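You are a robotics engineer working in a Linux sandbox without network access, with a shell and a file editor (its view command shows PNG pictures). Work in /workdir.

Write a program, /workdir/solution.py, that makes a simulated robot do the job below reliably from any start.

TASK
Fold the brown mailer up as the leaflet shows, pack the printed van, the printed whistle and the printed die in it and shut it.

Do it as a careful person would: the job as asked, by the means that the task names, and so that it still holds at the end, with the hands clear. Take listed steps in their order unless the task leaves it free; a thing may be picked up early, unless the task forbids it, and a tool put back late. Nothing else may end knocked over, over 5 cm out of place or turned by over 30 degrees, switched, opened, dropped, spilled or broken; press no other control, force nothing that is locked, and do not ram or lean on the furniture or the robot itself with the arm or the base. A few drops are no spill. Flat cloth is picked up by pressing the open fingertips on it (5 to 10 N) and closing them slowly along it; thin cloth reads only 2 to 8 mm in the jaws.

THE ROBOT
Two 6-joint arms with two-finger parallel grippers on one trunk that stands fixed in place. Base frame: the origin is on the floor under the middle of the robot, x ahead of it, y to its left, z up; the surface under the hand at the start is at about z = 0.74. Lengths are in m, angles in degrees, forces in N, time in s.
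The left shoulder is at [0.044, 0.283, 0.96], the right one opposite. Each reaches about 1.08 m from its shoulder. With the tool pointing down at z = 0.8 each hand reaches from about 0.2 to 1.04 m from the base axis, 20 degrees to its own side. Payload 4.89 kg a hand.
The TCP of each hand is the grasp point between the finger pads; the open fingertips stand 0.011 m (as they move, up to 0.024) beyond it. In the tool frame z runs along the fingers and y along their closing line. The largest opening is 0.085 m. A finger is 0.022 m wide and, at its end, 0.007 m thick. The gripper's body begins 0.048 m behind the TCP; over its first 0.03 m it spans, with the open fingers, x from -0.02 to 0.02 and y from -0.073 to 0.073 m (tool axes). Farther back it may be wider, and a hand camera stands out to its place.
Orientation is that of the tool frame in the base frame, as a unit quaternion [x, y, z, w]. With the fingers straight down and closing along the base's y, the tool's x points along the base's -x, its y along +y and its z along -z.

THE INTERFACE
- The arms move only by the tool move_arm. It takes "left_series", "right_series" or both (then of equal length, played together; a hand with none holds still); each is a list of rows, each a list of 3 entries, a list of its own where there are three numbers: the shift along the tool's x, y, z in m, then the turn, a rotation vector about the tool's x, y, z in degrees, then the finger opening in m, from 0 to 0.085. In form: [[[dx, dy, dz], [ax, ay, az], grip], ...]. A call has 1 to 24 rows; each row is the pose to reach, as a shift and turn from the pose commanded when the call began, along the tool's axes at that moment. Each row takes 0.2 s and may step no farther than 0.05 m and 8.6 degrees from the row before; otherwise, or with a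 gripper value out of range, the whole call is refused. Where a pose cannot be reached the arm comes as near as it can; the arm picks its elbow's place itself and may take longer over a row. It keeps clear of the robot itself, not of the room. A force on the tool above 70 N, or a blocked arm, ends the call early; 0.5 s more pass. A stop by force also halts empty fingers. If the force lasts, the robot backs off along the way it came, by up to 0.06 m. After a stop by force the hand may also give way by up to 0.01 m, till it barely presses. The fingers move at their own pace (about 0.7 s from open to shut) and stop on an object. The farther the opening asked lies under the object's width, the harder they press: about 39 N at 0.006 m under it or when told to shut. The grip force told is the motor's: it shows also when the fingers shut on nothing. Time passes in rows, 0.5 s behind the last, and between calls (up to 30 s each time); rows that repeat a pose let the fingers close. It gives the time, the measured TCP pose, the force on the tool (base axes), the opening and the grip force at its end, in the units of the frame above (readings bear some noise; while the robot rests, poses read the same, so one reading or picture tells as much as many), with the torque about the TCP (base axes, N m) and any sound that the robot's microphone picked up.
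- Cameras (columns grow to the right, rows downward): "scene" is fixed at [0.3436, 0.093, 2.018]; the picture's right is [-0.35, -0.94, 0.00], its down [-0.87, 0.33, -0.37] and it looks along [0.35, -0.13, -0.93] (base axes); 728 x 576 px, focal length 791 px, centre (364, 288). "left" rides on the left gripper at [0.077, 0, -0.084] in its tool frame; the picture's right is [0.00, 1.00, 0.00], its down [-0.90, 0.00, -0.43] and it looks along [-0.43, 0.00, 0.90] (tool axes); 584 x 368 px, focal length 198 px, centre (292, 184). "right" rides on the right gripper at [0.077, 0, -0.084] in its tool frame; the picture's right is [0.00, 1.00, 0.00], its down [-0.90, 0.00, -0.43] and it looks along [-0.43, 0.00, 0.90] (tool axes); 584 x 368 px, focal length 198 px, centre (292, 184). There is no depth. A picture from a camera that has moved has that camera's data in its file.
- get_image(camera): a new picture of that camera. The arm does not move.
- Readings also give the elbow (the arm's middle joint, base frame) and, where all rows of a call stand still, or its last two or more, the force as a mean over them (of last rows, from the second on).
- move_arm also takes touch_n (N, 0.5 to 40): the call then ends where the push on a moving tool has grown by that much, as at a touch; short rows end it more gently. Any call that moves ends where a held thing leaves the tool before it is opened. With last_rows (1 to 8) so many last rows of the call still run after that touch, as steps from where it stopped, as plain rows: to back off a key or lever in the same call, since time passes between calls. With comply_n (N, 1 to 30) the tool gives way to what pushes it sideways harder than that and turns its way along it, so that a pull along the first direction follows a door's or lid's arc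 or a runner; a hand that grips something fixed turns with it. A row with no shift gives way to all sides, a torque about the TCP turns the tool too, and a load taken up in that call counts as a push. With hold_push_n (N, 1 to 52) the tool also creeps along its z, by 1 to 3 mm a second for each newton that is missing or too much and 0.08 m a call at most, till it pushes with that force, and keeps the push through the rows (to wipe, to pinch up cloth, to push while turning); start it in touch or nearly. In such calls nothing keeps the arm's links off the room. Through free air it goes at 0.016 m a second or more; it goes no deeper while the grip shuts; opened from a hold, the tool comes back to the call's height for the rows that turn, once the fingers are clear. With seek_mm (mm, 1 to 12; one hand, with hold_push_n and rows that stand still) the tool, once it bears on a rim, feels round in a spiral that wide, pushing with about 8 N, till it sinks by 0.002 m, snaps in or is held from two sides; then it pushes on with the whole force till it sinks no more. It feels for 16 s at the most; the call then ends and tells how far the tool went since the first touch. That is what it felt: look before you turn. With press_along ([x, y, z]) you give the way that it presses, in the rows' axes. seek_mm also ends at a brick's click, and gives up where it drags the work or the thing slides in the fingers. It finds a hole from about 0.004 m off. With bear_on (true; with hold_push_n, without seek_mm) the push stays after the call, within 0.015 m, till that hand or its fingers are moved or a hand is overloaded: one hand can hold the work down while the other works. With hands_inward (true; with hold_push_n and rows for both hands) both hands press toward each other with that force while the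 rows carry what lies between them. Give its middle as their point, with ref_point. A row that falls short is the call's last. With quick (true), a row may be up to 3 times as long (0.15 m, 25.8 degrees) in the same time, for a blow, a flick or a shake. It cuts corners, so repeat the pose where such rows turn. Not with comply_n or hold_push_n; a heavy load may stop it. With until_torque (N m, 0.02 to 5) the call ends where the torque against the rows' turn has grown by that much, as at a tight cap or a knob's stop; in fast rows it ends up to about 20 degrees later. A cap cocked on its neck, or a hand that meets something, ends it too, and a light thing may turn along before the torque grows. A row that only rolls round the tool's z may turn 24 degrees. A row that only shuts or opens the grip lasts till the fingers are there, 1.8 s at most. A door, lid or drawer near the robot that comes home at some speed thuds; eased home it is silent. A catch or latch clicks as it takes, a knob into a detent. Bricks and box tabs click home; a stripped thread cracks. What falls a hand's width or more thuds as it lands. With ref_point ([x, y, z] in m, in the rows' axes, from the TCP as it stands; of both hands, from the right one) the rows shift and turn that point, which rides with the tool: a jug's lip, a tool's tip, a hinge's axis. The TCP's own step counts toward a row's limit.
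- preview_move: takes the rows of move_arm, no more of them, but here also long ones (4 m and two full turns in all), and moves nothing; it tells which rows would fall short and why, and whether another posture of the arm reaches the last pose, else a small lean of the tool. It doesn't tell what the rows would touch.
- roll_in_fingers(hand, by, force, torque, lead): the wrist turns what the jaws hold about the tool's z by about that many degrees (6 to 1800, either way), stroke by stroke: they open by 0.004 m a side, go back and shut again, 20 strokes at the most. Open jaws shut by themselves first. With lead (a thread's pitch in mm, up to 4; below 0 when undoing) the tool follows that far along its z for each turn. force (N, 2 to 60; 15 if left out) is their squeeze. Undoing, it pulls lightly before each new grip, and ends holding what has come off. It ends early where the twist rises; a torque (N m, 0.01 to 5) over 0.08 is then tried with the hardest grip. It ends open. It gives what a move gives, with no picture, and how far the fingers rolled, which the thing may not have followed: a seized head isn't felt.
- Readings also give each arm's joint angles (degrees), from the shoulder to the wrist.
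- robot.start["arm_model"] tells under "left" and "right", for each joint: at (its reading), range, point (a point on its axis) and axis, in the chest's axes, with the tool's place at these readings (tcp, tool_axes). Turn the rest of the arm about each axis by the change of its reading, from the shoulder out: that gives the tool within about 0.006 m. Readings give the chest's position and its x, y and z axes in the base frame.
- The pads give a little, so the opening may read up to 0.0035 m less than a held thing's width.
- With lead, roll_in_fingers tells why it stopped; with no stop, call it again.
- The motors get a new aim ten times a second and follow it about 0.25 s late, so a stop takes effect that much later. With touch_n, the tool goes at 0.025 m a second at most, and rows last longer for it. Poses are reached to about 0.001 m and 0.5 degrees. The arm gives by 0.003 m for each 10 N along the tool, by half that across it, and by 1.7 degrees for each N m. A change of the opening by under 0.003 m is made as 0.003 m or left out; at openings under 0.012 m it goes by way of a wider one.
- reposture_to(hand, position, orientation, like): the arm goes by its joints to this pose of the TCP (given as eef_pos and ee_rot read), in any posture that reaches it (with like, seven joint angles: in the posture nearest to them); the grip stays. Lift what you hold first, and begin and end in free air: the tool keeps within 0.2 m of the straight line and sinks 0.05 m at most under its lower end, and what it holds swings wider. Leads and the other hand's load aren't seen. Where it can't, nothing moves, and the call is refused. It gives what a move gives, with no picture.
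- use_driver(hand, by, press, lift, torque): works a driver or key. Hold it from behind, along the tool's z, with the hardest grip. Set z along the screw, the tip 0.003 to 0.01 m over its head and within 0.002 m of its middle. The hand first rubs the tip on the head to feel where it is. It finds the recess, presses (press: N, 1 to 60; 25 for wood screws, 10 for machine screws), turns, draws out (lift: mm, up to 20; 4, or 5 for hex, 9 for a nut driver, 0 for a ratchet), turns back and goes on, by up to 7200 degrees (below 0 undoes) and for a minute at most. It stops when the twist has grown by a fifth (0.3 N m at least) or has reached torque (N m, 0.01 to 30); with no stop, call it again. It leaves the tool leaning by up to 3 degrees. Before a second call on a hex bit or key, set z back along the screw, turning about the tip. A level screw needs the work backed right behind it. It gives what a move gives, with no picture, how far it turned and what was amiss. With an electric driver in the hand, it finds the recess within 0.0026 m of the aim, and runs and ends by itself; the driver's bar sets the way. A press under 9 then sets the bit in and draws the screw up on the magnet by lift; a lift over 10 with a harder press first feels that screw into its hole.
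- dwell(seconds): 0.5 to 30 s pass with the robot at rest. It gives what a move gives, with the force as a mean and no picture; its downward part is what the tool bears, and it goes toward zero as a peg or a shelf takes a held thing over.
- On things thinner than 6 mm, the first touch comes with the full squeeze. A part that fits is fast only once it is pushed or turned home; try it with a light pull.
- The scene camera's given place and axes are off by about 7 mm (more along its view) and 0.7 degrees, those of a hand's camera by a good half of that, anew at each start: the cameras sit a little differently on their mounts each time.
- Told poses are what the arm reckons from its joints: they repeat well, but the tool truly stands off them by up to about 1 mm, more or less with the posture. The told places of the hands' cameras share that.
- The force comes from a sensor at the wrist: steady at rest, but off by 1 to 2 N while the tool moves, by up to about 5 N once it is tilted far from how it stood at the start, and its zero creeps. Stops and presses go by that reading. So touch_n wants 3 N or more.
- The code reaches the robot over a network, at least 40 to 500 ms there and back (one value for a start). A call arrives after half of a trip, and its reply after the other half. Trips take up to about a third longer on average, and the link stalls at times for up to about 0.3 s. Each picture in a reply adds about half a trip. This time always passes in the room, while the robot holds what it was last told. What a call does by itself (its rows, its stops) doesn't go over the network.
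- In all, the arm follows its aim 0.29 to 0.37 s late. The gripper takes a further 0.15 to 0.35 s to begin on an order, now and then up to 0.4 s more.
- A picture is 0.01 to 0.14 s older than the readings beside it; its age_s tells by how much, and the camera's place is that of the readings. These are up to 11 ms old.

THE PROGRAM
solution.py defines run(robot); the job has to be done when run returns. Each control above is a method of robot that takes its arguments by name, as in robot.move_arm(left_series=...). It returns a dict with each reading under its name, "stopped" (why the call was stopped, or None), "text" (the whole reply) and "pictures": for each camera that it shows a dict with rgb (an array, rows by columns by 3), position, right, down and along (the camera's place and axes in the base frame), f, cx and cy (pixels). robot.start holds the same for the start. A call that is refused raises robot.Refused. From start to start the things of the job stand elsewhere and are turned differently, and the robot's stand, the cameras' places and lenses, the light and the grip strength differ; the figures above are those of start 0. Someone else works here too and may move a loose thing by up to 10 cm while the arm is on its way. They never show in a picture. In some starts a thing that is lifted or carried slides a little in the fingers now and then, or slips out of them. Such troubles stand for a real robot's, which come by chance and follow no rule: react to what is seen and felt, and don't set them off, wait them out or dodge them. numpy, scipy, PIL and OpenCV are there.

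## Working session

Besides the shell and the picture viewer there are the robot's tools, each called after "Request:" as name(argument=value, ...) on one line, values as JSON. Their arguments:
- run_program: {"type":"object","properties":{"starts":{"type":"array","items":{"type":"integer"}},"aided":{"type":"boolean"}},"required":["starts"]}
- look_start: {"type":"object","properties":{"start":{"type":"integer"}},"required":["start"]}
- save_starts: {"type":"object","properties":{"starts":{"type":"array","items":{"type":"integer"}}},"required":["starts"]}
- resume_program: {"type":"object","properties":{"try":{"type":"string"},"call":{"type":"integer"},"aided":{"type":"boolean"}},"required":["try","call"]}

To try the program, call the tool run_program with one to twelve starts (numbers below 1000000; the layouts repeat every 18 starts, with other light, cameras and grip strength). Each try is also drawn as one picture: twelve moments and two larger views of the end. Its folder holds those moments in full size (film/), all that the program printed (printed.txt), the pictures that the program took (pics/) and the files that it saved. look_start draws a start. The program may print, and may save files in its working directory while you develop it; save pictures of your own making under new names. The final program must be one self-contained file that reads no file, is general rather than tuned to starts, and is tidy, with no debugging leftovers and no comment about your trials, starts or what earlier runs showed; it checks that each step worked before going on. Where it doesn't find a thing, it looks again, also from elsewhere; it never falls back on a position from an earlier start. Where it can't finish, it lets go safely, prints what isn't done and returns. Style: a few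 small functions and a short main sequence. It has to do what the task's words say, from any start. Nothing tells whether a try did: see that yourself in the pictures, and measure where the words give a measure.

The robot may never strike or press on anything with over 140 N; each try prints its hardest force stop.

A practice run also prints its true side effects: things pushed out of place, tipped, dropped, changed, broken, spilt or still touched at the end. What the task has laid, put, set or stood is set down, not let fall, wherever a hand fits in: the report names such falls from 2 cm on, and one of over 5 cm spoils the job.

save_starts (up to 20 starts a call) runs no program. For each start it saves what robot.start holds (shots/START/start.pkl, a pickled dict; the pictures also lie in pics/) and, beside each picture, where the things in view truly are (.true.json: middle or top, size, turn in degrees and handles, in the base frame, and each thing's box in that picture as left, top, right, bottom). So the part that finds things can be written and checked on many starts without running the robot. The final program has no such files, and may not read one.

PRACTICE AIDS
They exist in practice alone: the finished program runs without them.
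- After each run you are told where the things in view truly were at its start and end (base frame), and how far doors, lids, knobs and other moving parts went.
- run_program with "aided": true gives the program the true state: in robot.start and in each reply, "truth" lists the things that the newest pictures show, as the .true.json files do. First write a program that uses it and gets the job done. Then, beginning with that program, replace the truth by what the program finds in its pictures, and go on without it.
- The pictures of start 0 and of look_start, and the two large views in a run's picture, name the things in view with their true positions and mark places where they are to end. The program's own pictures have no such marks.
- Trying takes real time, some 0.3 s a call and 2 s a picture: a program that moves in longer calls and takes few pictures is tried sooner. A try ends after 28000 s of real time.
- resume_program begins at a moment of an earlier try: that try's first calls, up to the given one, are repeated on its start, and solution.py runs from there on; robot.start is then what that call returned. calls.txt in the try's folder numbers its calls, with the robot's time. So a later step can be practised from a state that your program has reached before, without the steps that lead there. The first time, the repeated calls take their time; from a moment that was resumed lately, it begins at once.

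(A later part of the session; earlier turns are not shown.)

Request:
run_program(starts=[152659,163713,174768,185804,196859,207905,218962,230017,241073,252110,263164,274227], aided=false)

```text
start 152659: the program ran to its end; ended at 915 s after 407 calls; force stops 0; side effects: none; picture: runs/079_start152659/film.png
truly, at the start (base frame, m): brown mailer middle [0.724, -0.071, 0.741], turned -61.0 degrees; printed van middle [0.921, -0.172, 0.75], turned -138.0 degrees; brown mailer inside top [0.728, -0.069, 0.743], turned -61.0 degrees; printed whistle middle [1.001, -0.233, 0.748], turned -6.0 degrees; printed die middle [0.977, -0.072, 0.75], turned -63.0 degrees; brown mailer left inner wall middle [0.639, 0.083, 0.741], turned to -0.0 degrees (shut 90.0, open 0.0); brown mailer left wall top middle [0.654, 0.056, 0.741], turned to -0.0 degrees (shut 90.0, open 0.0); brown mailer left outer wall middle [0.67, 0.028, 0.741], turned to -0.0 degrees (shut 90.0, open 0.0); brown mailer left front ear middle [0.605, -0.02, 0.741], turned to -0.0 degrees (shut 90.0, open 0.0); brown mailer right front ear middle [0.705, -0.199, 0.741], turned to -0.0 degrees (shut 90.0, open 0.0); brown mailer left back ear middle [0.744, 0.057, 0.741], turned to 0.0 degrees (shut 90.0, open 0.0); nozzle middle [0.775, 0.335, 0.761], turned -90.0 degrees; brown mailer front wall middle [0.654, -0.11, 0.741], turned to 0.0 degrees (shut 90.0, open 0.0); nozzle holder middle [0.771, 0.335, 0.749], turned -90.0 degrees; brown mailer right outer wall middle [0.779, -0.169, 0.741], turned to -0.0 degrees (shut 90.0, open 0.0); brown mailer right wall top middle [0.794, -0.198, 0.741], turned to -0.0 degrees (shut 90.0, open 0.0)
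truly, at the end (base frame, m): brown mailer middle [0.661, -0.021, 0.741], turned -88.0 degrees; brown mailer right wall top middle [0.663, -0.101, 0.799], turned to 91.8 degrees (shut 90.0, open 0.0); brown mailer left wall top middle [0.659, 0.059, 0.799], turned to 92.9 degrees (shut 90.0, open 0.0); brown mailer right outer wall middle [0.663, -0.105, 0.771], turned to 89.5 degrees (shut 90.0, open 0.0); brown mailer left outer wall middle [0.659, 0.062, 0.771], turned to 89.5 degrees (shut 90.0, open 0.0); brown mailer right lid wing middle [0.664, -0.092, 0.777], turned to 92.1 degrees (shut 90.0, open 0.0); brown mailer left lid wing middle [0.66, 0.05, 0.777], turned to 91.8 degrees (shut 90.0, open 0.0); brown mailer right inner wall middle [0.663, -0.098, 0.771], turned to 87.5 degrees (shut 90.0, open 0.0); brown mailer left inner wall middle [0.659, 0.055, 0.771], turned to 86.4 degrees (shut 90.0, open 0.0); brown mailer lid middle [0.662, -0.021, 0.798], turned to 90.4 degrees (shut 90.0, open 0.0); brown mailer tuck flap middle [0.612, -0.023, 0.772], turned to 89.2 degrees (shut 90.0, open 0.0); brown mailer front wall middle [0.609, -0.023, 0.77], turned to 89.5 degrees (shut 90.0, open 0.0); brown mailer back wall middle [0.712, -0.02, 0.771], turned to 90.8 degrees (shut 90.0, open 0.0); nozzle middle [0.775, 0.335, 0.761], turned -90.0 degrees; nozzle holder middle [0.771, 0.335, 0.749], turned -90.0 degrees; silicone sock middle [0.715, 0.47, 0.757], turned 0.0 degrees
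truly, parts that move: brown mailer left inner wall turns from 90 (shut) to 0 (open) degrees: -0 at the start, -0 to 107.4 on the way, 86.4 at the end; brown mailer left wall top turns from 90 (shut) to 0 (open) degrees: -0 at the start, -0 to 95.9 on the way, 92.9 at the end; brown mailer left outer wall turns from 90 (shut) to 0 (open) degrees: -0 at the start, -0.1 to 90.5 on the way, 89.5 at the end; brown mailer left front ear turns from 90 (shut) to 0 (open) degrees: -0 at the start, -71.1 to 168.1 on the way, 89.4 at the end; brown mailer right front ear turns from 90 (shut) to 0 (open) degrees: -0 at the start, -71.1 to 167.5 on the way, 89.4 at the end; brown mailer left back ear turns from 90 (shut) to 0 (open) degrees: 0 at the start, -78.9 to 162.5 on the way, 89.4 at the end; brown mailer front wall turns from 90 (shut) to 0 (open) degrees: 0 at the start, 0 to 159.3 on the way, 89.5 at the end; brown mailer right outer wall turns from 90 (shut) to 0 (open) degrees: -0 at the start, -0 to 90.9 on the way, 89.5 at the end

start 163713: the program ran to its end; ended at 1068 s after 447 calls; force stops 0; side effects: none; picture: runs/079_start163713/film.png
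truly, at the start (base frame, m): brown mailer middle [0.787, 0.043, 0.741], turned -131.0 degrees; printed van middle [0.898, -0.298, 0.75], turned 14.0 degrees; brown mailer inside top [0.79, 0.04, 0.743], turned -131.0 degrees; printed whistle middle [0.713, -0.202, 0.748], turned -96.0 degrees; printed die middle [0.968, 0.118, 0.75], turned -2.0 degrees; nozzle middle [0.775, 0.385, 0.761], turned -90.0 degrees; nozzle holder middle [0.771, 0.385, 0.749], turned -90.0 degrees; brown mailer left front ear middle [0.794, 0.172, 0.741], turned to -0.0 degrees (shut 90.0, open 0.0); brown mailer front wall middle [0.726, 0.095, 0.741], turned to 0.0 degrees (shut 90.0, open 0.0); brown mailer left outer wall middle [0.861, 0.127, 0.741], turned to -0.0 degrees (shut 90.0, open 0.0); brown mailer left wall top middle [0.882, 0.152, 0.741], turned to -0.0 degrees (shut 90.0, open 0.0); brown mailer left inner wall middle [0.903, 0.176, 0.741], turned to -0.0 degrees (shut 90.0, open 0.0); silicone sock middle [0.715, 0.52, 0.757], turned 0.0 degrees; brown mailer right front ear middle [0.66, 0.017, 0.741], turned to -0.0 degrees (shut 90.0, open 0.0); brown mailer left back ear middle [0.914, 0.068, 0.741], turned to 0.0 degrees (shut 90.0, open 0.0); brown mailer right outer wall middle [0.713, -0.042, 0.741], turned to -0.0 degrees (shut 90.0, open 0.0)
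truly, at the end (base frame, m): brown mailer left wall top middle [0.654, 0.058, 0.799], turned to 93.4 degrees (shut 90.0, open 0.0); brown mailer right wall top middle [0.658, -0.102, 0.799], turned to 91.7 degrees (shut 90.0, open 0.0); brown mailer left outer wall middle [0.653, 0.062, 0.771], turned to 89.5 degrees (shut 90.0, open 0.0); brown mailer right outer wall middle [0.658, -0.105, 0.771], turned to 89.5 degrees (shut 90.0, open 0.0); brown mailer left lid wing middle [0.655, 0.049, 0.777], turned to 92.7 degrees (shut 90.0, open 0.0); brown mailer right lid wing middle [0.659, -0.093, 0.777], turned to 92.6 degrees (shut 90.0, open 0.0); brown mailer right inner wall middle [0.657, -0.098, 0.771], turned to 87.6 degrees (shut 90.0, open 0.0); brown mailer left inner wall middle [0.654, 0.055, 0.771], turned to 85.9 degrees (shut 90.0, open 0.0); brown mailer lid middle [0.657, -0.022, 0.798], turned to 91.5 degrees (shut 90.0, open 0.0); brown mailer front wall middle [0.604, -0.023, 0.77], turned to 89.6 degrees (shut 90.0, open 0.0); brown mailer tuck flap middle [0.607, -0.023, 0.77], turned to 88.1 degrees (shut 90.0, open 0.0); brown mailer back wall middle [0.707, -0.021, 0.771], turned to 90.6 degrees (shut 90.0, open 0.0); nozzle middle [0.775, 0.385, 0.761], turned -90.0 degrees; nozzle holder middle [0.771, 0.385, 0.749], turned -90.0 degrees; silicone sock middle [0.715, 0.52, 0.757], turned 0.0 degrees
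truly, parts that move: brown mailer left front ear turns from 90 (shut) to 0 (open) degrees: -0 at the start, -72.2 to 167.7 on the way, 89.4 at the end; brown mailer front wall turns from 90 (shut) to 0 (open) degrees: 0 at the start, 0 to 159.6 on the way, 89.6 at the end; brown mailer left outer wall turns from 90 (shut) to 0 (open) degrees: -0 at the start, -0 to 90.5 on the way, 89.5 at the end; brown mailer left wall top turns from 90 (shut) to 0 (open) degrees: -0 at the start, -0 to 98.2 on the way, 93.4 at the end; brown mailer left inner wall turns from 90 (shut) to 0 (open) degrees: -0 at the start, -0 to 108.1 on the way, 85.9 at the end; brown mailer right front ear turns from 90 (shut) to 0 (open) degrees: -0 at the start, -72.2 to 166.7 on the way, 89.4 at the end; brown mailer left back ear turns from 90 (shut) to 0 (open) degrees: 0 at the start, -40.6 to 164.7 on the way, 89.4 at the end; brown mailer right outer wall turns from 90 (shut) to 0 (open) degrees: -0 at the start, -0.1 to 90.7 on the way, 89.5 at the end

start 174768: the program ran to its end; ended at 909 s after 424 calls; force stops 0; side effects: none; picture: runs/079_start174768/film.png
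truly, at the start (base frame, m): brown mailer middle [0.726, 0.013, 0.741], turned -123.0 degrees; printed van middle [0.977, -0.257, 0.75], turned 63.0 degrees; brown mailer inside top [0.729, 0.011, 0.743], turned -123.0 degrees; printed whistle middle [0.993, -0.097, 0.748], turned -63.0 degrees; printed die middle [0.877, 0.254, 0.75], turned -30.0 degrees; brown mailer right inner wall middle [0.63, -0.135, 0.741], turned to -0.0 degrees (shut 90.0, open 0.0); brown mailer right wall top middle [0.647, -0.109, 0.741], turned to -0.0 degrees (shut 90.0, open 0.0); brown mailer right outer wall middle [0.665, -0.081, 0.741], turned to -0.0 degrees (shut 90.0, open 0.0); brown mailer left front ear middle [0.715, 0.142, 0.741], turned to -0.0 degrees (shut 90.0, open 0.0); brown mailer right back ear middle [0.737, -0.116, 0.741], turned to 0.0 degrees (shut 90.0, open 0.0); nozzle middle [0.775, 0.385, 0.761], turned -90.0 degrees; nozzle holder middle [0.771, 0.385, 0.749], turned -90.0 degrees; brown mailer right lid wing middle [0.81, -0.151, 0.741], turned to 0.0 degrees (shut 90.0, open 0.0); brown mailer front wall middle [0.658, 0.057, 0.741], turned to 0.0 degrees (shut 90.0, open 0.0); brown mailer right front ear middle [0.604, -0.03, 0.741], turned to -0.0 degrees (shut 90.0, open 0.0); brown mailer left wall top middle [0.804, 0.135, 0.741], turned to -0.0 degrees (shut 90.0, open 0.0)
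truly, at the end (base frame, m): brown mailer left wall top middle [0.666, 0.058, 0.799], turned to 94.6 degrees (shut 90.0, open 0.0); brown mailer right wall top middle [0.664, -0.102, 0.799], turned to 93.0 degrees (shut 90.0, open 0.0); brown mailer left outer wall middle [0.666, 0.062, 0.771], turned to 89.5 degrees (shut 90.0, open 0.0); brown mailer right outer wall middle [0.663, -0.105, 0.771], turned to 89.5 degrees (shut 90.0, open 0.0); brown mailer left lid wing middle [0.667, 0.05, 0.778], turned to 91.5 degrees (shut 90.0, open 0.0); brown mailer right lid wing middle [0.665, -0.093, 0.778], turned to 91.8 degrees (shut 90.0, open 0.0); brown mailer left inner wall middle [0.666, 0.055, 0.771], turned to 84.7 degrees (shut 90.0, open 0.0); brown mailer right inner wall middle [0.664, -0.098, 0.771], turned to 86.3 degrees (shut 90.0, open 0.0); brown mailer lid middle [0.665, -0.022, 0.799], turned to 90.2 degrees (shut 90.0, open 0.0); brown mailer tuck flap middle [0.616, -0.021, 0.773], turned to 89.4 degrees (shut 90.0, open 0.0); brown mailer front wall middle [0.613, -0.021, 0.77], turned to 89.5 degrees (shut 90.0, open 0.0); brown mailer back wall middle [0.716, -0.022, 0.771], turned to 90.7 degrees (shut 90.0, open 0.0); nozzle middle [0.775, 0.385, 0.761], turned -90.0 degrees; nozzle holder middle [0.771, 0.385, 0.749], turned -90.0 degrees; silicone sock middle [0.715, 0.52, 0.757], turned 0.0 degrees
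truly, parts that move: brown mailer right inner wall turns from 90 (shut) to 0 (open) degrees: -0 at the start, -0 to 112.7 on the way, 86.3 at the end; brown mailer right wall top turns from 90 (shut) to 0 (open) degrees: -0 at the start, -0 to 95 on the way, 93 at the end; brown mailer right outer wall turns from 90 (shut) to 0 (open) degrees: -0 at the start, -0.1 to 91.1 on the way, 89.5 at the end; brown mailer left front ear turns from 90 (shut) to 0 (open) degrees: -0 at the start, -69.9 to 168.2 on the way, 89.4 at the end; brown mailer right back ear turns from 90 (shut) to 0 (open) degrees: 0 at the start, -78.8 to 168.9 on the way, 89.4 at the end; brown mailer right lid wing turns from 90 (shut) to 0 (open) degrees: 0 at the start, 0 to 172 on the way, 91.8 at the end; brown mailer front wall turns from 90 (shut) to 0 (open) degrees: 0 at the start, 0 to 158.9 on the way, 89.5 at the end; brown mailer right front ear turns from 90 (shut) to 0 (open) degrees: -0 at the start, -69.9 to 167.1 on the way, 89.4 at the end

start 185804: the program ran to its end; ended at 910 s after 439 calls; force stops 0; side effects: none; picture: runs/079_start185804/film.png
truly, at the start (base frame, m): brown mailer middle [0.74, -0.067, 0.741], turned -58.0 degrees; printed van middle [0.975, -0.279, 0.75], turned 126.0 degrees; brown mailer inside top [0.744, -0.065, 0.743], turned -58.0 degrees; printed whistle middle [0.836, -0.291, 0.748], turned -172.0 degrees; printed die middle [0.933, 0.157, 0.75], turned -134.0 degrees; brown mailer left inner wall middle [0.646, 0.082, 0.741], turned to -0.0 degrees (shut 90.0, open 0.0); nozzle middle [0.775, 0.335, 0.761], turned -90.0 degrees; nozzle holder middle [0.771, 0.335, 0.749], turned -90.0 degrees; brown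 mailer left wall top middle [0.663, 0.056, 0.741], turned to -0.0 degrees (shut 90.0, open 0.0); brown mailer left back ear middle [0.752, 0.062, 0.741], turned to 0.0 degrees (shut 90.0, open 0.0); brown mailer left outer wall middle [0.68, 0.028, 0.741], turned to -0.0 degrees (shut 90.0, open 0.0); brown mailer left lid wing middle [0.825, 0.098, 0.741], turned to 0.0 degrees (shut 90.0, open 0.0); silicone sock middle [0.715, 0.47, 0.757], turned 0.0 degrees; brown mailer left front ear middle [0.619, -0.023, 0.741], turned to -0.0 degrees (shut 90.0, open 0.0); brown mailer back wall middle [0.809, -0.023, 0.741], turned to -0.0 degrees (shut 90.0, open 0.0); brown mailer lid middle [0.875, 0.019, 0.741], turned to -0.0 degrees (shut 90.0, open 0.0)
truly, at the end (base frame, m): brown mailer right wall top middle [0.658, -0.103, 0.799], turned to 92.4 degrees (shut 90.0, open 0.0); brown mailer left wall top middle [0.656, 0.058, 0.799], turned to 91.2 degrees (shut 90.0, open 0.0); brown mailer right outer wall middle [0.658, -0.106, 0.771], turned to 89.5 degrees (shut 90.0, open 0.0); brown mailer left outer wall middle [0.656, 0.061, 0.771], turned to 89.5 degrees (shut 90.0, open 0.0); brown mailer right lid wing middle [0.659, -0.094, 0.777], turned to 91.7 degrees (shut 90.0, open 0.0); brown mailer left lid wing middle [0.657, 0.049, 0.777], turned to 91.6 degrees (shut 90.0, open 0.0); brown mailer right inner wall middle [0.658, -0.099, 0.771], turned to 86.9 degrees (shut 90.0, open 0.0); brown mailer left inner wall middle [0.656, 0.054, 0.771], turned to 88.1 degrees (shut 90.0, open 0.0); brown mailer lid middle [0.658, -0.022, 0.798], turned to 90.8 degrees (shut 90.0, open 0.0); brown mailer tuck flap middle [0.608, -0.023, 0.771], turned to 88.8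 degrees (shut 90.0, open 0.0); brown mailer front wall middle [0.605, -0.023, 0.77], turned to 89.5 degrees (shut 90.0, open 0.0); brown mailer back wall middle [0.708, -0.022, 0.771], turned to 90.8 degrees (shut 90.0, open 0.0); nozzle middle [0.775, 0.335, 0.761], turned -90.0 degrees; nozzle holder middle [0.771, 0.335, 0.749], turned -90.0 degrees; silicone sock middle [0.715, 0.47, 0.757], turned 0.0 degrees
truly, parts that move: brown mailer left inner wall turns from 90 (shut) to 0 (open) degrees: -0 at the start, -0 to 107.6 on the way, 88.1 at the end; brown mailer left wall top turns from 90 (shut) to 0 (open) degrees: -0 at the start, -0 to 95.2 on the way, 91.2 at the end; brown mailer left back ear turns from 90 (shut) to 0 (open) degrees: 0 at the start, -78.9 to 162 on the way, 89.4 at the end; brown mailer left outer wall turns from 90 (shut) to 0 (open) degrees: -0 at the start, -0.1 to 90.4 on the way, 89.5 at the end; brown mailer left lid wing turns from 90 (shut) to 0 (open) degrees: 0 at the start, 0 to 172 on the way, 91.6 at the end; brown mailer left front ear turns from 90 (shut) to 0 (open) degrees: -0 at the start, -71.6 to 167.4 on the way, 89.4 at the end; brown mailer back wall turns from 90 (shut) to 0 (open) degrees: -0 at the start, -0 to 162 on the way, 90.8 at the end; brown mailer lid turns from 90 (shut) to 0 (open) degrees: -0 at the start, -33.3 to 121.2 on the way, 90.8 at the end

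start 196859: the program ran to its end; ended at 949 s after 379 calls; force stops 0; side effects: none; picture: runs/079_start196859/film.png
truly, at the start (base frame, m): brown mailer middle [0.763, 0.027, 0.741], turned -89.0 degrees; printed van middle [0.847, -0.341, 0.75], turned -175.0 degrees; brown mailer inside top [0.767, 0.027, 0.743], turned -89.0 degrees; printed whistle middle [0.988, -0.289, 0.748], turned -148.0 degrees; printed die middle [0.934, 0.219, 0.75], turned 23.0 degrees; brown mailer right front ear middle [0.687, -0.077, 0.741], turned to -0.0 degrees (shut 90.0, open 0.0); brown mailer left front ear middle [0.682, 0.128, 0.741], turned to -0.0 degrees (shut 90.0, open 0.0); brown mailer right inner wall middle [0.768, -0.149, 0.741], turned to -0.0 degrees (shut 90.0, open 0.0); brown mailer right wall top middle [0.767, -0.118, 0.741], turned to -0.0 degrees (shut 90.0, open 0.0); brown mailer left inner wall middle [0.759, 0.204, 0.741], turned to -0.0 degrees (shut 90.0, open 0.0); brown mailer left wall top middle [0.76, 0.172, 0.741], turned to -0.0 degrees (shut 90.0, open 0.0); brown mailer left outer wall middle [0.761, 0.14, 0.741], turned to -0.0 degrees (shut 90.0, open 0.0); brown mailer right outer wall middle [0.766, -0.085, 0.741], turned to -0.0 degrees (shut 90.0, open 0.0); nozzle middle [0.775, 0.335, 0.761], turned -90.0 degrees; brown mailer front wall middle [0.683, 0.025, 0.741], turned to 0.0 degrees (shut 90.0, open 0.0); nozzle holder middle [0.771, 0.335, 0.749], turned -90.0 degrees
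truly, at the end (base frame, m): brown mailer middle [0.661, -0.02, 0.741], turned -90.0 degrees; brown mailer right wall top middle [0.661, -0.1, 0.799], turned to 90.6 degrees (shut 90.0, open 0.0); brown mailer left wall top middle [0.66, 0.06, 0.799], turned to 91.6 degrees (shut 90.0, open 0.0); brown mailer left outer wall middle [0.66, 0.063, 0.771], turned to 89.5 degrees (shut 90.0, open 0.0); brown mailer right outer wall middle [0.661, -0.104, 0.771], turned to 89.5 degrees (shut 90.0, open 0.0); brown mailer right lid wing middle [0.662, -0.091, 0.777], turned to 92.4 degrees (shut 90.0, open 0.0); brown mailer left lid wing middle [0.661, 0.051, 0.777], turned to 93.3 degrees (shut 90.0, open 0.0); brown mailer right inner wall middle [0.661, -0.097, 0.771], turned to 88.7 degrees (shut 90.0, open 0.0); brown mailer left inner wall middle [0.66, 0.056, 0.771], turned to 87.7 degrees (shut 90.0, open 0.0); brown mailer lid middle [0.662, -0.02, 0.798], turned to 90.5 degrees (shut 90.0, open 0.0); brown mailer tuck flap middle [0.612, -0.02, 0.772], turned to 89.1 degrees (shut 90.0, open 0.0); brown mailer front wall middle [0.609, -0.02, 0.77], turned to 89.5 degrees (shut 90.0, open 0.0); brown mailer back wall middle [0.712, -0.02, 0.771], turned to 90.8 degrees (shut 90.0, open 0.0); nozzle middle [0.775, 0.335, 0.761], turned -90.0 degrees; nozzle holder middle [0.771, 0.335, 0.749], turned -90.0 degrees; silicone sock middle [0.715, 0.47, 0.757], turned 0.0 degrees
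truly, parts that move: brown mailer right front ear turns from 90 (shut) to 0 (open) degrees: -0 at the start, -71.8 to 166.6 on the way, 89.4 at the end; brown mailer left front ear turns from 90 (shut) to 0 (open) degrees: -0 at the start, -71.8 to 167.1 on the way, 89.4 at the end; brown mailer right inner wall turns from 90 (shut) to 0 (open) degrees: -0 at the start, -0 to 110.9 on the way, 88.7 at the end; brown mailer right wall top turns from 90 (shut) to 0 (open) degrees: -0 at the start, -0 to 94.9 on the way, 90.6 at the end; brown mailer left inner wall turns from 90 (shut) to 0 (open) degrees: -0 at the start, -0 to 108 on the way, 87.7 at the end; brown mailer left wall top turns from 90 (shut) to 0 (open) degrees: -0 at the start, -0 to 95 on the way, 91.6 at the end; brown mailer left outer wall turns from 90 (shut) to 0 (open) degrees: -0 at the start, -0 to 90.5 on the way, 89.5 at the end; brown mailer right outer wall turns from 90 (shut) to 0 (open) degrees: -0 at the start, -0.1 to 90.4 on the way, 89.5 at the end

start 207905: the program ran to its end; ended at 909 s after 441 calls; force stops 0; side effects: none; picture: runs/079_start207905/film.png
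truly, at the start (base frame, m): brown mailer middle [0.797, 0.061, 0.741], turned 177.0 degrees; printed van middle [0.8, -0.288, 0.75], turned 127.0 degrees; brown mailer inside top [0.797, 0.057, 0.743], turned 177.0 degrees; printed whistle middle [0.882, -0.233, 0.748], turned -109.0 degrees; printed die middle [0.967, 0.199, 0.75], turned -90.0 degrees; brown mailer right front ear middle [0.698, 0.144, 0.741], turned to -0.0 degrees (shut 90.0, open 0.0); brown mailer right inner wall middle [0.621, 0.069, 0.741], turned to -0.0 degrees (shut 90.0, open 0.0); brown mailer right wall top middle [0.652, 0.067, 0.741], turned to -0.0 degrees (shut 90.0, open 0.0); brown mailer right outer wall middle [0.685, 0.066, 0.741], turned to -0.0 degrees (shut 90.0, open 0.0); nozzle middle [0.775, 0.385, 0.761], turned -90.0 degrees; brown mailer tuck flap middle [0.787, -0.173, 0.741], turned to -0.0 degrees (shut 90.0, open 0.0); brown mailer front wall middle [0.8, 0.141, 0.741], turned to 0.0 degrees (shut 90.0, open 0.0); nozzle holder middle [0.771, 0.385, 0.749], turned -90.0 degrees; brown mailer right lid wing middle [0.697, -0.095, 0.741], turned to 0.0 degrees (shut 90.0, open 0.0); brown mailer lid middle [0.79, -0.098, 0.741], turned to -0.0 degrees (shut 90.0, open 0.0); brown mailer right back ear middle [0.691, -0.014, 0.741], turned to 0.0 degrees (shut 90.0, open 0.0)
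truly, at the end (base frame, m): brown mailer right wall top middle [0.655, -0.102, 0.799], turned to 91.5 degrees (shut 90.0, open 0.0); brown mailer left wall top middle [0.657, 0.058, 0.799], turned to 93.7 degrees (shut 90.0, open 0.0); brown mailer right outer wall middle [0.655, -0.105, 0.771], turned to 89.5 degrees (shut 90.0, open 0.0); brown mailer left outer wall middle [0.657, 0.062, 0.771], turned to 89.5 degrees (shut 90.0, open 0.0); brown mailer right lid wing middle [0.656, -0.093, 0.776], turned to 91.6 degrees (shut 90.0, open 0.0); brown mailer left lid wing middle [0.658, 0.049, 0.777], turned to 91.8 degrees (shut 90.0, open 0.0); brown mailer right inner wall middle [0.655, -0.098, 0.771], turned to 87.8 degrees (shut 90.0, open 0.0); brown mailer left inner wall middle [0.657, 0.054, 0.771], turned to 85.6 degrees (shut 90.0, open 0.0); brown mailer lid middle [0.657, -0.022, 0.798], turned to 91.3 degrees (shut 90.0, open 0.0); brown mailer front wall middle [0.604, -0.021, 0.77], turned to 89.5 degrees (shut 90.0, open 0.0); brown mailer tuck flap middle [0.607, -0.021, 0.77], turned to 88.2 degrees (shut 90.0, open 0.0); brown mailer back wall middle [0.707, -0.023, 0.771], turned to 90.9 degrees (shut 90.0, open 0.0); nozzle middle [0.775, 0.385, 0.761], turned -90.0 degrees; nozzle holder middle [0.771, 0.385, 0.749], turned -90.0 degrees; silicone sock middle [0.715, 0.52, 0.757], turned 0.0 degrees
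truly, parts that move: brown mailer right front ear turns from 90 (shut) to 0 (open) degrees: -0 at the start, -72.7 to 165.6 on the way, 89.4 at the end; brown mailer right inner wall turns from 90 (shut) to 0 (open) degrees: -0 at the start, -0 to 114.1 on the way, 87.8 at the end; brown mailer right wall top turns from 90 (shut) to 0 (open) degrees: -0 at the start, -0 to 95.2 on the way, 91.5 at the end; brown mailer right outer wall turns from 90 (shut) to 0 (open) degrees: -0 at the start, -0.1 to 90.8 on the way, 89.5 at the end; brown mailer tuck flap turns from 90 (shut) to 0 (open) degrees: -0 at the start, -0.8 to 118.3 on the way, 88.2 at the end; brown mailer front wall turns from 90 (shut) to 0 (open) degrees: 0 at the start, -0.1 to 159.7 on the way, 89.5 at the end; brown mailer right lid wing turns from 90 (shut) to 0 (open) degrees: 0 at the start, 0 to 172 on the way, 91.6 at the end; brown mailer lid turns from 90 (shut) to 0 (open) degrees: -0 at the start, -33.3 to 121 on the way, 91.3 at the end

start 218962: the program ran to its end; ended at 871 s after 410 calls; force stops 0; side effects: none; picture: runs/079_start218962/film.png
truly, at the start (base frame, m): brown mailer middle [0.74, -0.099, 0.741], turned -94.0 degrees; printed van middle [0.954, -0.307, 0.75], turned 129.0 degrees; brown mailer inside top [0.744, -0.1, 0.743], turned -94.0 degrees; printed whistle middle [1.043, -0.427, 0.748], turned 26.0 degrees; printed die middle [1.005, 0.201, 0.75], turned 173.0 degrees; brown mailer right front ear middle [0.653, -0.195, 0.741], turned to -0.0 degrees (shut 90.0, open 0.0); brown mailer right inner wall middle [0.726, -0.275, 0.741], turned to -0.0 degrees (shut 90.0, open 0.0); brown mailer right wall top middle [0.729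, -0.244, 0.741], turned to -0.0 degrees (shut 90.0, open 0.0); brown mailer right outer wall middle [0.731, -0.211, 0.741], turned to -0.0 degrees (shut 90.0, open 0.0); brown mailer left front ear middle [0.669, 0.009, 0.741], turned to -0.0 degrees (shut 90.0, open 0.0); brown mailer front wall middle [0.66, -0.093, 0.741], turned to 0.0 degrees (shut 90.0, open 0.0); brown mailer right back ear middle [0.811, -0.207, 0.741], turned to 0.0 degrees (shut 90.0, open 0.0); brown mailer left inner wall middle [0.753, 0.077, 0.741], turned to -0.0 degrees (shut 90.0, open 0.0); brown mailer left wall top middle [0.751, 0.045, 0.741], turned to -0.0 degrees (shut 90.0, open 0.0); brown mailer left outer wall middle [0.748, 0.013, 0.741], turned to -0.0 degrees (shut 90.0, open 0.0); brown mailer back wall middle [0.82, -0.105, 0.741], turned to -0.0 degrees (shut 90.0, open 0.0)
truly, at the end (base frame, m): brown mailer left wall top middle [0.705, 0.057, 0.799], turned to 93.2 degrees (shut 90.0, open 0.0); brown mailer right wall top middle [0.706, -0.104, 0.799], turned to 91.7 degrees (shut 90.0, open 0.0); brown mailer left outer wall middle [0.705, 0.06, 0.771], turned to 89.5 degrees (shut 90.0, open 0.0); brown mailer right outer wall middle [0.706, -0.107, 0.771], turned to 89.5 degrees (shut 90.0, open 0.0); brown mailer left lid wing middle [0.706, 0.048, 0.777], turned to 91.1 degrees (shut 90.0, open 0.0); brown mailer right lid wing middle [0.707, -0.095, 0.777], turned to 92.2 degrees (shut 90.0, open 0.0); brown mailer left inner wall middle [0.705, 0.053, 0.771], turned to 86.0 degrees (shut 90.0, open 0.0); brown mailer right inner wall middle [0.706, -0.1, 0.771], turned to 87.6 degrees (shut 90.0, open 0.0); brown mailer lid middle [0.706, -0.023,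 0.798], turned to 90.5 degrees (shut 90.0, open 0.0); brown mailer tuck flap middle [0.657, -0.024, 0.772], turned to 89.1 degrees (shut 90.0, open 0.0); brown mailer front wall middle [0.654, -0.024, 0.77], turned to 89.4 degrees (shut 90.0, open 0.0); brown mailer back wall middle [0.757, -0.023, 0.771], turned to 90.9 degrees (shut 90.0, open 0.0); nozzle middle [0.825, 0.335, 0.761], turned -90.0 degrees; nozzle holder middle [0.821, 0.335, 0.749], turned -90.0 degrees; silicone sock middle [0.765, 0.47, 0.757], turned 0.0 degrees
truly, parts that move: brown mailer right front ear turns from 90 (shut) to 0 (open) degrees: -0 at the start, -71.4 to 166.8 on the way, 89.4 at the end; brown mailer right inner wall turns from 90 (shut) to 0 (open) degrees: -0 at the start, -0 to 109.8 on the way, 87.6 at the end; brown mailer right wall top turns from 90 (shut) to 0 (open) degrees: -0 at the start, -0 to 95.2 on the way, 91.7 at the end; brown mailer right outer wall turns from 90 (shut) to 0 (open) degrees: -0 at the start, -0 to 91 on the way, 89.5 at the end; brown mailer left front ear turns from 90 (shut) to 0 (open) degrees: -0 at the start, -71.4 to 167 on the way, 89.4 at the end; brown mailer front wall turns from 90 (shut) to 0 (open) degrees: 0 at the start, 0 to 159.3 on the way, 89.4 at the end; brown mailer right back ear turns from 90 (shut) to 0 (open) degrees: 0 at the start, -78.8 to 168.5 on the way, 89.4 at the end; brown mailer left inner wall turns from 90 (shut) to 0 (open) degrees: -0 at the start, -0 to 108.5 on the way, 86 at the end

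start 230017: the program ran to its end; ended at 980 s after 405 calls; force stops 0; side effects: none; picture: runs/079_start230017/film.png
truly, at the start (base frame, m): brown mailer middle [0.742, -0.099, 0.741], turned -97.0 degrees; printed van middle [1.032, -0.306, 0.75], turned 6.0 degrees; brown mailer inside top [0.746, -0.1, 0.743], turned -97.0 degrees; printed whistle middle [0.873, -0.373, 0.748], turned -109.0 degrees; printed die middle [0.911, 0.064, 0.75], turned 99.0 degrees; brown mailer left front ear middle [0.676, 0.012, 0.741], turned to -0.0 degrees (shut 90.0, open 0.0); brown mailer left inner wall middle [0.763, 0.076, 0.741], turned to -0.0 degrees (shut 90.0, open 0.0); brown mailer left wall top middle [0.759, 0.045, 0.741], turned to -0.0 degrees (shut 90.0, open 0.0); brown mailer left outer wall middle [0.756, 0.013, 0.741], turned to -0.0 degrees (shut 90.0, open 0.0); brown mailer front wall middle [0.663, -0.089, 0.741], turned to 0.0 degrees (shut 90.0, open 0.0); brown mailer right front ear middle [0.651, -0.191, 0.741], turned to -0.0 degrees (shut 90.0, open 0.0); brown mailer right inner wall middle [0.721, -0.274, 0.741], turned to -0.0 degrees (shut 90.0, open 0.0); brown mailer right wall top middle [0.725, -0.243, 0.741], turned to -0.0 degrees (shut 90.0, open 0.0); brown mailer right outer wall middle [0.729, -0.211, 0.741], turned to -0.0 degrees (shut 90.0, open 0.0); nozzle middle [0.775, 0.335, 0.761], turned -90.0 degrees; brown mailer left back ear middle [0.833, -0.007, 0.741], turned to 0.0 degrees (shut 90.0, open 0.0)
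truly, at the end (base frame, m): brown mailer left wall top middle [0.658, 0.056, 0.799], turned to 92.8 degrees (shut 90.0, open 0.0); brown mailer right wall top middle [0.657, -0.104, 0.799], turned to 91.4 degrees (shut 90.0, open 0.0); brown mailer left outer wall middle [0.659, 0.059, 0.771], turned to 89.5 degrees (shut 90.0, open 0.0); brown mailer right outer wall middle [0.657, -0.108, 0.771], turned to 89.5 degrees (shut 90.0, open 0.0); brown mailer left lid wing middle [0.66, 0.047, 0.777], turned to 92.9 degrees (shut 90.0, open 0.0); brown mailer left inner wall middle [0.658, 0.052, 0.771], turned to 86.5 degrees (shut 90.0, open 0.0); brown mailer right lid wing middle [0.658, -0.095, 0.777], turned to 92.5 degrees (shut 90.0, open 0.0); brown mailer right inner wall middle [0.657, -0.101, 0.771], turned to 87.9 degrees (shut 90.0, open 0.0); brown mailer lid middle [0.658, -0.024, 0.798], turned to 91.1 degrees (shut 90.0, open 0.0); brown mailer front wall middle [0.606, -0.024, 0.77], turned to 89.5 degrees (shut 90.0, open 0.0); brown mailer tuck flap middle [0.609, -0.024, 0.771], turned to 88.5 degrees (shut 90.0, open 0.0); brown mailer back wall middle [0.709, -0.025, 0.771], turned to 90.8 degrees (shut 90.0, open 0.0); nozzle middle [0.775, 0.335, 0.761], turned -90.0 degrees; nozzle holder middle [0.771, 0.335, 0.749], turned -90.0 degrees; silicone sock middle [0.715, 0.47, 0.757], turned 0.0 degrees
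truly, parts that move: brown mailer left front ear turns from 90 (shut) to 0 (open) degrees: -0 at the start, -72 to 166.4 on the way, 89.4 at the end; brown mailer left inner wall turns from 90 (shut) to 0 (open) degrees: -0 at the start, -0 to 107.8 on the way, 86.5 at the end; brown mailer left wall top turns from 90 (shut) to 0 (open) degrees: -0 at the start, -0 to 98.3 on the way, 92.8 at the end; brown mailer left outer wall turns from 90 (shut) to 0 (open) degrees: -0 at the start, -0.1 to 90.4 on the way, 89.5 at the end; brown mailer front wall turns from 90 (shut) to 0 (open) degrees: 0 at the start, 0 to 159.5 on the way, 89.5 at the end; brown mailer right front ear turns from 90 (shut) to 0 (open) degrees: -0 at the start, -72 to 166.5 on the way, 89.4 at the end; brown mailer right inner wall turns from 90 (shut) to 0 (open) degrees: -0 at the start, -0 to 113.1 on the way, 87.9 at the end; brown mailer right wall top turns from 90 (shut) to 0 (open) degrees: -0 at the start, -0 to 95.2 on the way, 91.4 at the end

start 241073: the program ran to its end; ended at 817 s after 384 calls; force stops 0; side effects: none; picture: runs/079_start241073/film.png
truly, at the start (base frame, m): brown mailer middle [0.704, -0.051, 0.741], turned -103.0 degrees; printed van middle [0.83, -0.307, 0.75], turned -44.0 degrees; brown mailer inside top [0.707, -0.052, 0.743], turned -103.0 degrees; printed whistle middle [0.956, -0.384, 0.748], turned -173.0 degrees; printed die middle [0.954, 0.163, 0.75], turned 6.0 degrees; brown mailer left front ear middle [0.649, 0.066, 0.741], turned to -0.0 degrees (shut 90.0, open 0.0); brown mailer left inner wall middle [0.742, 0.121, 0.741], turned to -0.0 degrees (shut 90.0, open 0.0); nozzle middle [0.775, 0.335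, 0.761], turned -90.0 degrees; brown mailer left wall top middle [0.735, 0.09, 0.741], turned to -0.0 degrees (shut 90.0, open 0.0); brown mailer right inner wall middle [0.665, -0.223, 0.741], turned to -0.0 degrees (shut 90.0, open 0.0); nozzle holder middle [0.771, 0.335, 0.749], turned -90.0 degrees; brown mailer left outer wall middle [0.728, 0.059, 0.741], turned to -0.0 degrees (shut 90.0, open 0.0); brown mailer right wall top middle [0.672, -0.192, 0.741], turned to -0.0 degrees (shut 90.0, open 0.0); brown mailer right front ear middle [0.604, -0.133, 0.741], turned to -0.0 degrees (shut 90.0, open 0.0); brown mailer right outer wall middle [0.679, -0.161, 0.741], turned to -0.0 degrees (shut 90.0, open 0.0); brown mailer front wall middle [0.625, -0.033, 0.741], turned to 0.0 degrees (shut 90.0, open 0.0)
truly, at the end (base frame, m): brown mailer left wall top middle [0.658, 0.057, 0.799], turned to 91.7 degrees (shut 90.0, open 0.0); brown mailer right wall top middle [0.656, -0.103, 0.799], turned to 91.8 degrees (shut 90.0, open 0.0); brown mailer left outer wall middle [0.658, 0.06, 0.771], turned to 89.5 degrees (shut 90.0, open 0.0); brown mailer right outer wall middle [0.656, -0.107, 0.771], turned to 89.5 degrees (shut 90.0, open 0.0); brown mailer left lid wing middle [0.659, 0.048, 0.777], turned to 91.8 degrees (shut 90.0, open 0.0); brown mailer right lid wing middle [0.657, -0.095, 0.777], turned to 91.7 degrees (shut 90.0, open 0.0); brown mailer left inner wall middle [0.658, 0.053, 0.771], turned to 87.6 degrees (shut 90.0, open 0.0); brown mailer right inner wall middle [0.656, -0.1, 0.771], turned to 87.5 degrees (shut 90.0, open 0.0); brown mailer lid middle [0.658, -0.023, 0.798], turned to 91.2 degrees (shut 90.0, open 0.0); brown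 mailer front wall middle [0.605, -0.022, 0.77], turned to 89.4 degrees (shut 90.0, open 0.0); brown mailer tuck flap middle [0.608, -0.022, 0.77], turned to 88.3 degrees (shut 90.0, open 0.0); brown mailer back wall middle [0.708, -0.024, 0.771], turned to 91.0 degrees (shut 90.0, open 0.0); nozzle middle [0.775, 0.335, 0.761], turned -90.0 degrees; nozzle holder middle [0.771, 0.335, 0.749], turned -90.0 degrees; silicone sock middle [0.715, 0.47, 0.757], turned 0.0 degrees
truly, parts that move: brown mailer left front ear turns from 90 (shut) to 0 (open) degrees: -0 at the start, -71.2 to 166.3 on the way, 89.4 at the end; brown mailer left inner wall turns from 90 (shut) to 0 (open) degrees: -0 at the start, -0 to 107.9 on the way, 87.6 at the end; brown mailer left wall top turns from 90 (shut) to 0 (open) degrees: -0 at the start, -0 to 98 on the way, 91.7 at the end; brown mailer right inner wall turns from 90 (shut) to 0 (open) degrees: -0 at the start, -0 to 111.1 on the way, 87.5 at the end; brown mailer left outer wall turns from 90 (shut) to 0 (open) degrees: -0 at the start, -0 to 90.4 on the way, 89.5 at the end; brown mailer right wall top turns from 90 (shut) to 0 (open) degrees: -0 at the start, -0 to 95.1 on the way, 91.8 at the end; brown mailer right front ear turns from 90 (shut) to 0 (open) degrees: -0 at the start, -71.2 to 164.4 on the way, 89.4 at the end; brown mailer right outer wall turns from 90 (shut) to 0 (open) degrees: -0 at the start, -0.1 to 90.4 on the way, 89.5 at the end

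start 252110: the program ran to its end; ended at 945 s after 419 calls; force stops 0; side effects: none; picture: runs/079_start252110/film.png
truly, at the start (base frame, m): brown mailer middle [0.763, 0.078, 0.741], turned -107.0 degrees; printed van middle [0.825, -0.125, 0.75], turned -96.0 degrees; brown mailer inside top [0.767, 0.077, 0.743], turned -107.0 degrees; printed whistle middle [0.935, -0.259, 0.748], turned -44.0 degrees; printed die middle [1.004, 0.273, 0.75], turned 161.0 degrees; brown mailer left front ear middle [0.718, 0.2, 0.741], turned to -0.0 degrees (shut 90.0, open 0.0); brown mailer front wall middle [0.687, 0.102, 0.741], turned to 0.0 degrees (shut 90.0, open 0.0); brown mailer left outer wall middle [0.797, 0.186, 0.741], turned to -0.0 degrees (shut 90.0, open 0.0); brown mailer left wall top middle [0.807, 0.217, 0.741], turned to -0.0 degrees (shut 90.0, open 0.0); nozzle middle [0.775, 0.385, 0.761], turned -90.0 degrees; brown mailer left inner wall middle [0.816, 0.247, 0.741], turned to -0.0 degrees (shut 90.0, open 0.0); nozzle holder middle [0.771, 0.385, 0.749], turned -90.0 degrees; brown mailer right front ear middle [0.657, 0.004, 0.741], turned to -0.0 degrees (shut 90.0, open 0.0); brown mailer right inner wall middle [0.711, -0.09, 0.741], turned to -0.0 degrees (shut 90.0, open 0.0); brown mailer left back ear middle [0.869, 0.152, 0.741], turned to 0.0 degrees (shut 90.0, open 0.0); brown mailer back wall middle [0.84, 0.054, 0.741], turned to -0.0 degrees (shut 90.0, open 0.0)
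truly, at the end (base frame, m): brown mailer middle [0.657, -0.022, 0.741], turned -91.0 degrees; brown mailer right wall top middle [0.656, -0.102, 0.799], turned to 91.2 degrees (shut 90.0, open 0.0); brown mailer left wall top middle [0.658, 0.058, 0.799], turned to 93.7 degrees (shut 90.0, open 0.0); brown mailer right outer wall middle [0.656, -0.106, 0.771], turned to 89.5 degrees (shut 90.0, open 0.0); brown mailer left outer wall middle [0.658, 0.061, 0.771], turned to 89.5 degrees (shut 90.0, open 0.0); brown mailer right lid wing middle [0.657, -0.094, 0.777], turned to 92.0 degrees (shut 90.0, open 0.0); brown mailer right inner wall middle [0.656, -0.099, 0.771], turned to 88.1 degrees (shut 90.0, open 0.0); brown mailer left lid wing middle [0.659, 0.049, 0.777], turned to 92.5 degrees (shut 90.0, open 0.0); brown mailer left inner wall middle [0.658, 0.054, 0.771], turned to 85.6 degrees (shut 90.0, open 0.0); brown mailer lid middle [0.658, -0.022, 0.798], turned to 90.9 degrees (shut 90.0, open 0.0); brown mailer front wall middle [0.605, -0.022, 0.77], turned to 89.5 degrees (shut 90.0, open 0.0); brown mailer tuck flap middle [0.608, -0.022, 0.771], turned to 88.6 degrees (shut 90.0, open 0.0); brown mailer back wall middle [0.708, -0.023, 0.771], turned to 90.9 degrees (shut 90.0, open 0.0); nozzle middle [0.775, 0.385, 0.761], turned -90.0 degrees; nozzle holder middle [0.771, 0.385, 0.749], turned -90.0 degrees; silicone sock middle [0.715, 0.52, 0.757], turned 0.0 degrees
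truly, parts that move: brown mailer left front ear turns from 90 (shut) to 0 (open) degrees: -0 at the start, -73.3 to 166.4 on the way, 89.4 at the end; brown mailer front wall turns from 90 (shut) to 0 (open) degrees: 0 at the start, 0 to 159.9 on the way, 89.5 at the end; brown mailer left outer wall turns from 90 (shut) to 0 (open) degrees: -0 at the start, -0 to 90.5 on the way, 89.5 at the end; brown mailer left wall top turns from 90 (shut) to 0 (open) degrees: -0 at the start, -0 to 95.1 on the way, 93.7 at the end; brown mailer left inner wall turns from 90 (shut) to 0 (open) degrees: -0 at the start, -0 to 109.4 on the way, 85.6 at the end; brown mailer right front ear turns from 90 (shut) to 0 (open) degrees: -0 at the start, -73.3 to 166.6 on the way, 89.4 at the end; brown mailer right inner wall turns from 90 (shut) to 0 (open) degrees: -0 at the start, -0 to 109.5 on the way, 88.1 at the end; brown mailer left back ear turns from 90 (shut) to 0 (open) degrees: 0 at the start, -40.4 to 163.6 on the way, 89.4 at the end

start 263164: the program ran to its end; ended at 1009 s after 444 calls; force stops 0; side effects: none; picture: runs/079_start263164/film.png
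truly, at the start (base frame, m): brown mailer middle [0.748, 0.084, 0.741], turned -136.0 degrees; printed van middle [0.967, -0.177, 0.75], turned 146.0 degrees; brown mailer inside top [0.751, 0.081, 0.743], turned -136.0 degrees; printed whistle middle [0.76, -0.237, 0.748], turned -69.0 degrees; printed die middle [0.994, 0.209, 0.75], turned 32.0 degrees; brown mailer right front ear middle [0.62, 0.069, 0.741], turned to -0.0 degrees (shut 90.0, open 0.0); brown mailer front wall middle [0.692, 0.141, 0.741], turned to 0.0 degrees (shut 90.0, open 0.0); brown mailer right outer wall middle [0.667, 0.006, 0.741], turned to -0.0 degrees (shut 90.0, open 0.0); brown mailer right wall top middle [0.644, -0.017, 0.741], turned to -0.0 degrees (shut 90.0, open 0.0); brown mailer left front ear middle [0.767, 0.212, 0.741], turned to -0.0 degrees (shut 90.0, open 0.0); brown mailer right inner wall middle [0.621, -0.039, 0.741], turned to -0.0 degrees (shut 90.0, open 0.0); brown mailer right lid wing middle [0.792, -0.096, 0.741], turned to 0.0 degrees (shut 90.0, open 0.0); nozzle middle [0.775, 0.385, 0.761], turned -90.0 degrees; brown mailer right back ear middle [0.73, -0.044, 0.741], turned to 0.0 degrees (shut 90.0, open 0.0); brown mailer left outer wall middle [0.829, 0.162, 0.741], turned to -0.0 degrees (shut 90.0, open 0.0); nozzle holder middle [0.771, 0.385, 0.749], turned -90.0 degrees
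truly, at the end (base frame, m): brown mailer middle [0.656, -0.017, 0.741], turned -91.0 degrees; brown mailer right wall top middle [0.654, -0.097, 0.799], turned to 93.2 degrees (shut 90.0, open 0.0); brown mailer left wall top middle [0.658, 0.063, 0.799], turned to 93.3 degrees (shut 90.0, open 0.0); brown mailer right outer wall middle [0.654, -0.101, 0.771], turned to 89.5 degrees (shut 90.0, open 0.0); brown mailer left outer wall middle [0.658, 0.066, 0.771], turned to 89.5 degrees (shut 90.0, open 0.0); brown mailer right lid wing middle [0.655, -0.088, 0.777], turned to 92.1 degrees (shut 90.0, open 0.0); brown mailer right inner wall middle [0.654, -0.093, 0.771], turned to 86.0 degrees (shut 90.0, open 0.0); brown mailer left lid wing middle [0.659, 0.054, 0.777], turned to 92.5 degrees (shut 90.0, open 0.0); brown mailer left inner wall middle [0.658, 0.059, 0.771], turned to 86.0 degrees (shut 90.0, open 0.0); brown mailer lid middle [0.657, -0.017, 0.798], turned to 91.3 degrees (shut 90.0, open 0.0); brown mailer front wall middle [0.604, -0.016, 0.77], turned to 89.6 degrees (shut 90.0, open 0.0); brown mailer tuck flap middle [0.607, -0.016, 0.77], turned to 88.2 degrees (shut 90.0, open 0.0); brown mailer back wall middle [0.707, -0.018, 0.771], turned to 90.9 degrees (shut 90.0, open 0.0); nozzle middle [0.775, 0.385, 0.761], turned -90.0 degrees; nozzle holder middle [0.771, 0.385, 0.749], turned -90.0 degrees; silicone sock middle [0.715, 0.52, 0.757], turned 0.0 degrees
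truly, parts that move: brown mailer right front ear turns from 90 (shut) to 0 (open) degrees: -0 at the start, -72.3 to 166.8 on the way, 89.4 at the end; brown mailer front wall turns from 90 (shut) to 0 (open) degrees: 0 at the start, 0 to 159.6 on the way, 89.6 at the end; brown mailer right outer wall turns from 90 (shut) to 0 (open) degrees: -0 at the start, -0.1 to 90.6 on the way, 89.5 at the end; brown mailer right wall top turns from 90 (shut) to 0 (open) degrees: -0 at the start, -0 to 95.2 on the way, 93.2 at the end; brown mailer left front ear turns from 90 (shut) to 0 (open) degrees: -0 at the start, -72.3 to 166.1 on the way, 89.4 at the end; brown mailer right inner wall turns from 90 (shut) to 0 (open) degrees: -0 at the start, -0 to 110.7 on the way, 86 at the end; brown mailer right lid wing turns from 90 (shut) to 0 (open) degrees: 0 at the start, 0 to 172 on the way, 92.1 at the end; brown mailer right back ear turns from 90 (shut) to 0 (open) degrees: 0 at the start, -78.9 to 168.1 on the way, 89.4 at the end

start 274227: the program ran to its end; ended at 993 s after 434 calls; force stops 0; side effects: none; picture: runs/079_start274227/film.png
truly, at the start (base frame, m): brown mailer middle [0.701, -0.101, 0.741], turned -71.0 degrees; printed van middle [0.963, -0.295, 0.75], turned 50.0 degrees; brown mailer inside top [0.705, -0.1, 0.743], turned -71.0 degrees; printed whistle middle [0.914, -0.214, 0.748], turned 137.0 degrees; printed die middle [0.938, 0.136, 0.75], turned 73.0 degrees; brown mailer left inner wall middle [0.643, 0.065, 0.741], turned to -0.0 degrees (shut 90.0, open 0.0); brown mailer left wall top middle [0.653, 0.035, 0.741], turned to -0.0 degrees (shut 90.0, open 0.0); brown mailer left back ear middle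 [0.742, 0.022, 0.741], turned to 0.0 degrees (shut 90.0, open 0.0); brown mailer left outer wall middle [0.664, 0.005, 0.741], turned to -0.0 degrees (shut 90.0, open 0.0); nozzle middle [0.775, 0.335, 0.761], turned -90.0 degrees; nozzle holder middle [0.771, 0.335, 0.749], turned -90.0 degrees; brown mailer left lid wing middle [0.821, 0.039, 0.741], turned to 0.0 degrees (shut 90.0, open 0.0); brown mailer left front ear middle [0.592, -0.031, 0.741], turned to -0.0 degrees (shut 90.0, open 0.0); brown mailer right front ear middle [0.66, -0.224, 0.741], turned to -0.0 degrees (shut 90.0, open 0.0); brown mailer back wall middle [0.777, -0.075, 0.741], turned to -0.0 degrees (shut 90.0, open 0.0); brown mailer lid middle [0.851, -0.049, 0.741], turned to -0.0 degrees (shut 90.0, open 0.0)
truly, at the end (base frame, m): brown mailer left wall top middle [0.659, 0.058, 0.799], turned to 93.7 degrees (shut 90.0, open 0.0); brown mailer right wall top middle [0.662, -0.102, 0.799], turned to 93.4 degrees (shut 90.0, open 0.0); brown mailer left outer wall middle [0.659, 0.062, 0.771], turned to 89.5 degrees (shut 90.0, open 0.0); brown mailer right outer wall middle [0.662, -0.106, 0.771], turned to 89.5 degrees (shut 90.0, open 0.0); brown mailer left lid wing middle [0.66, 0.049, 0.777], turned to 92.7 degrees (shut 90.0, open 0.0); brown mailer right lid wing middle [0.662, -0.093, 0.777], turned to 91.7 degrees (shut 90.0, open 0.0); brown mailer left inner wall middle [0.659, 0.054, 0.771], turned to 85.6 degrees (shut 90.0, open 0.0); brown mailer right inner wall middle [0.661, -0.098, 0.771], turned to 85.9 degrees (shut 90.0, open 0.0); brown mailer lid middle [0.661, -0.022, 0.798], turned to 90.7 degrees (shut 90.0, open 0.0); brown mailer tuck flap middle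 [0.611, -0.023, 0.771], turned to 88.9 degrees (shut 90.0, open 0.0); brown mailer front wall middle [0.608, -0.023, 0.77], turned to 89.4 degrees (shut 90.0, open 0.0); brown mailer back wall middle [0.711, -0.021, 0.771], turned to 91.0 degrees (shut 90.0, open 0.0); nozzle middle [0.775, 0.335, 0.761], turned -90.0 degrees; nozzle holder middle [0.771, 0.335, 0.749], turned -90.0 degrees; silicone sock middle [0.715, 0.47, 0.757], turned 0.0 degrees
truly, parts that move: brown mailer left inner wall turns from 90 (shut) to 0 (open) degrees: -0 at the start, -0 to 105.3 on the way, 85.6 at the end; brown mailer left wall top turns from 90 (shut) to 0 (open) degrees: -0 at the start, -0 to 98 on the way, 93.7 at the end; brown mailer left back ear turns from 90 (shut) to 0 (open) degrees: 0 at the start, -40.1 to 164.3 on the way, 89.4 at the end; brown mailer left outer wall turns from 90 (shut) to 0 (open) degrees: -0 at the start, -0.1 to 90.5 on the way, 89.5 at the end; brown mailer left lid wing turns from 90 (shut) to 0 (open) degrees: 0 at the start, 0 to 172 on the way, 92.7 at the end; brown mailer left front ear turns from 90 (shut) to 0 (open) degrees: -0 at the start, -72.5 to 167.7 on the way, 89.4 at the end; brown mailer right front ear turns from 90 (shut) to 0 (open) degrees: -0 at the start, -72.5 to 166.4 on the way, 89.4 at the end; brown mailer back wall turns from 90 (shut) to 0 (open) degrees: -0 at the start, -0 to 161.8 on the way, 91 at the end
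```

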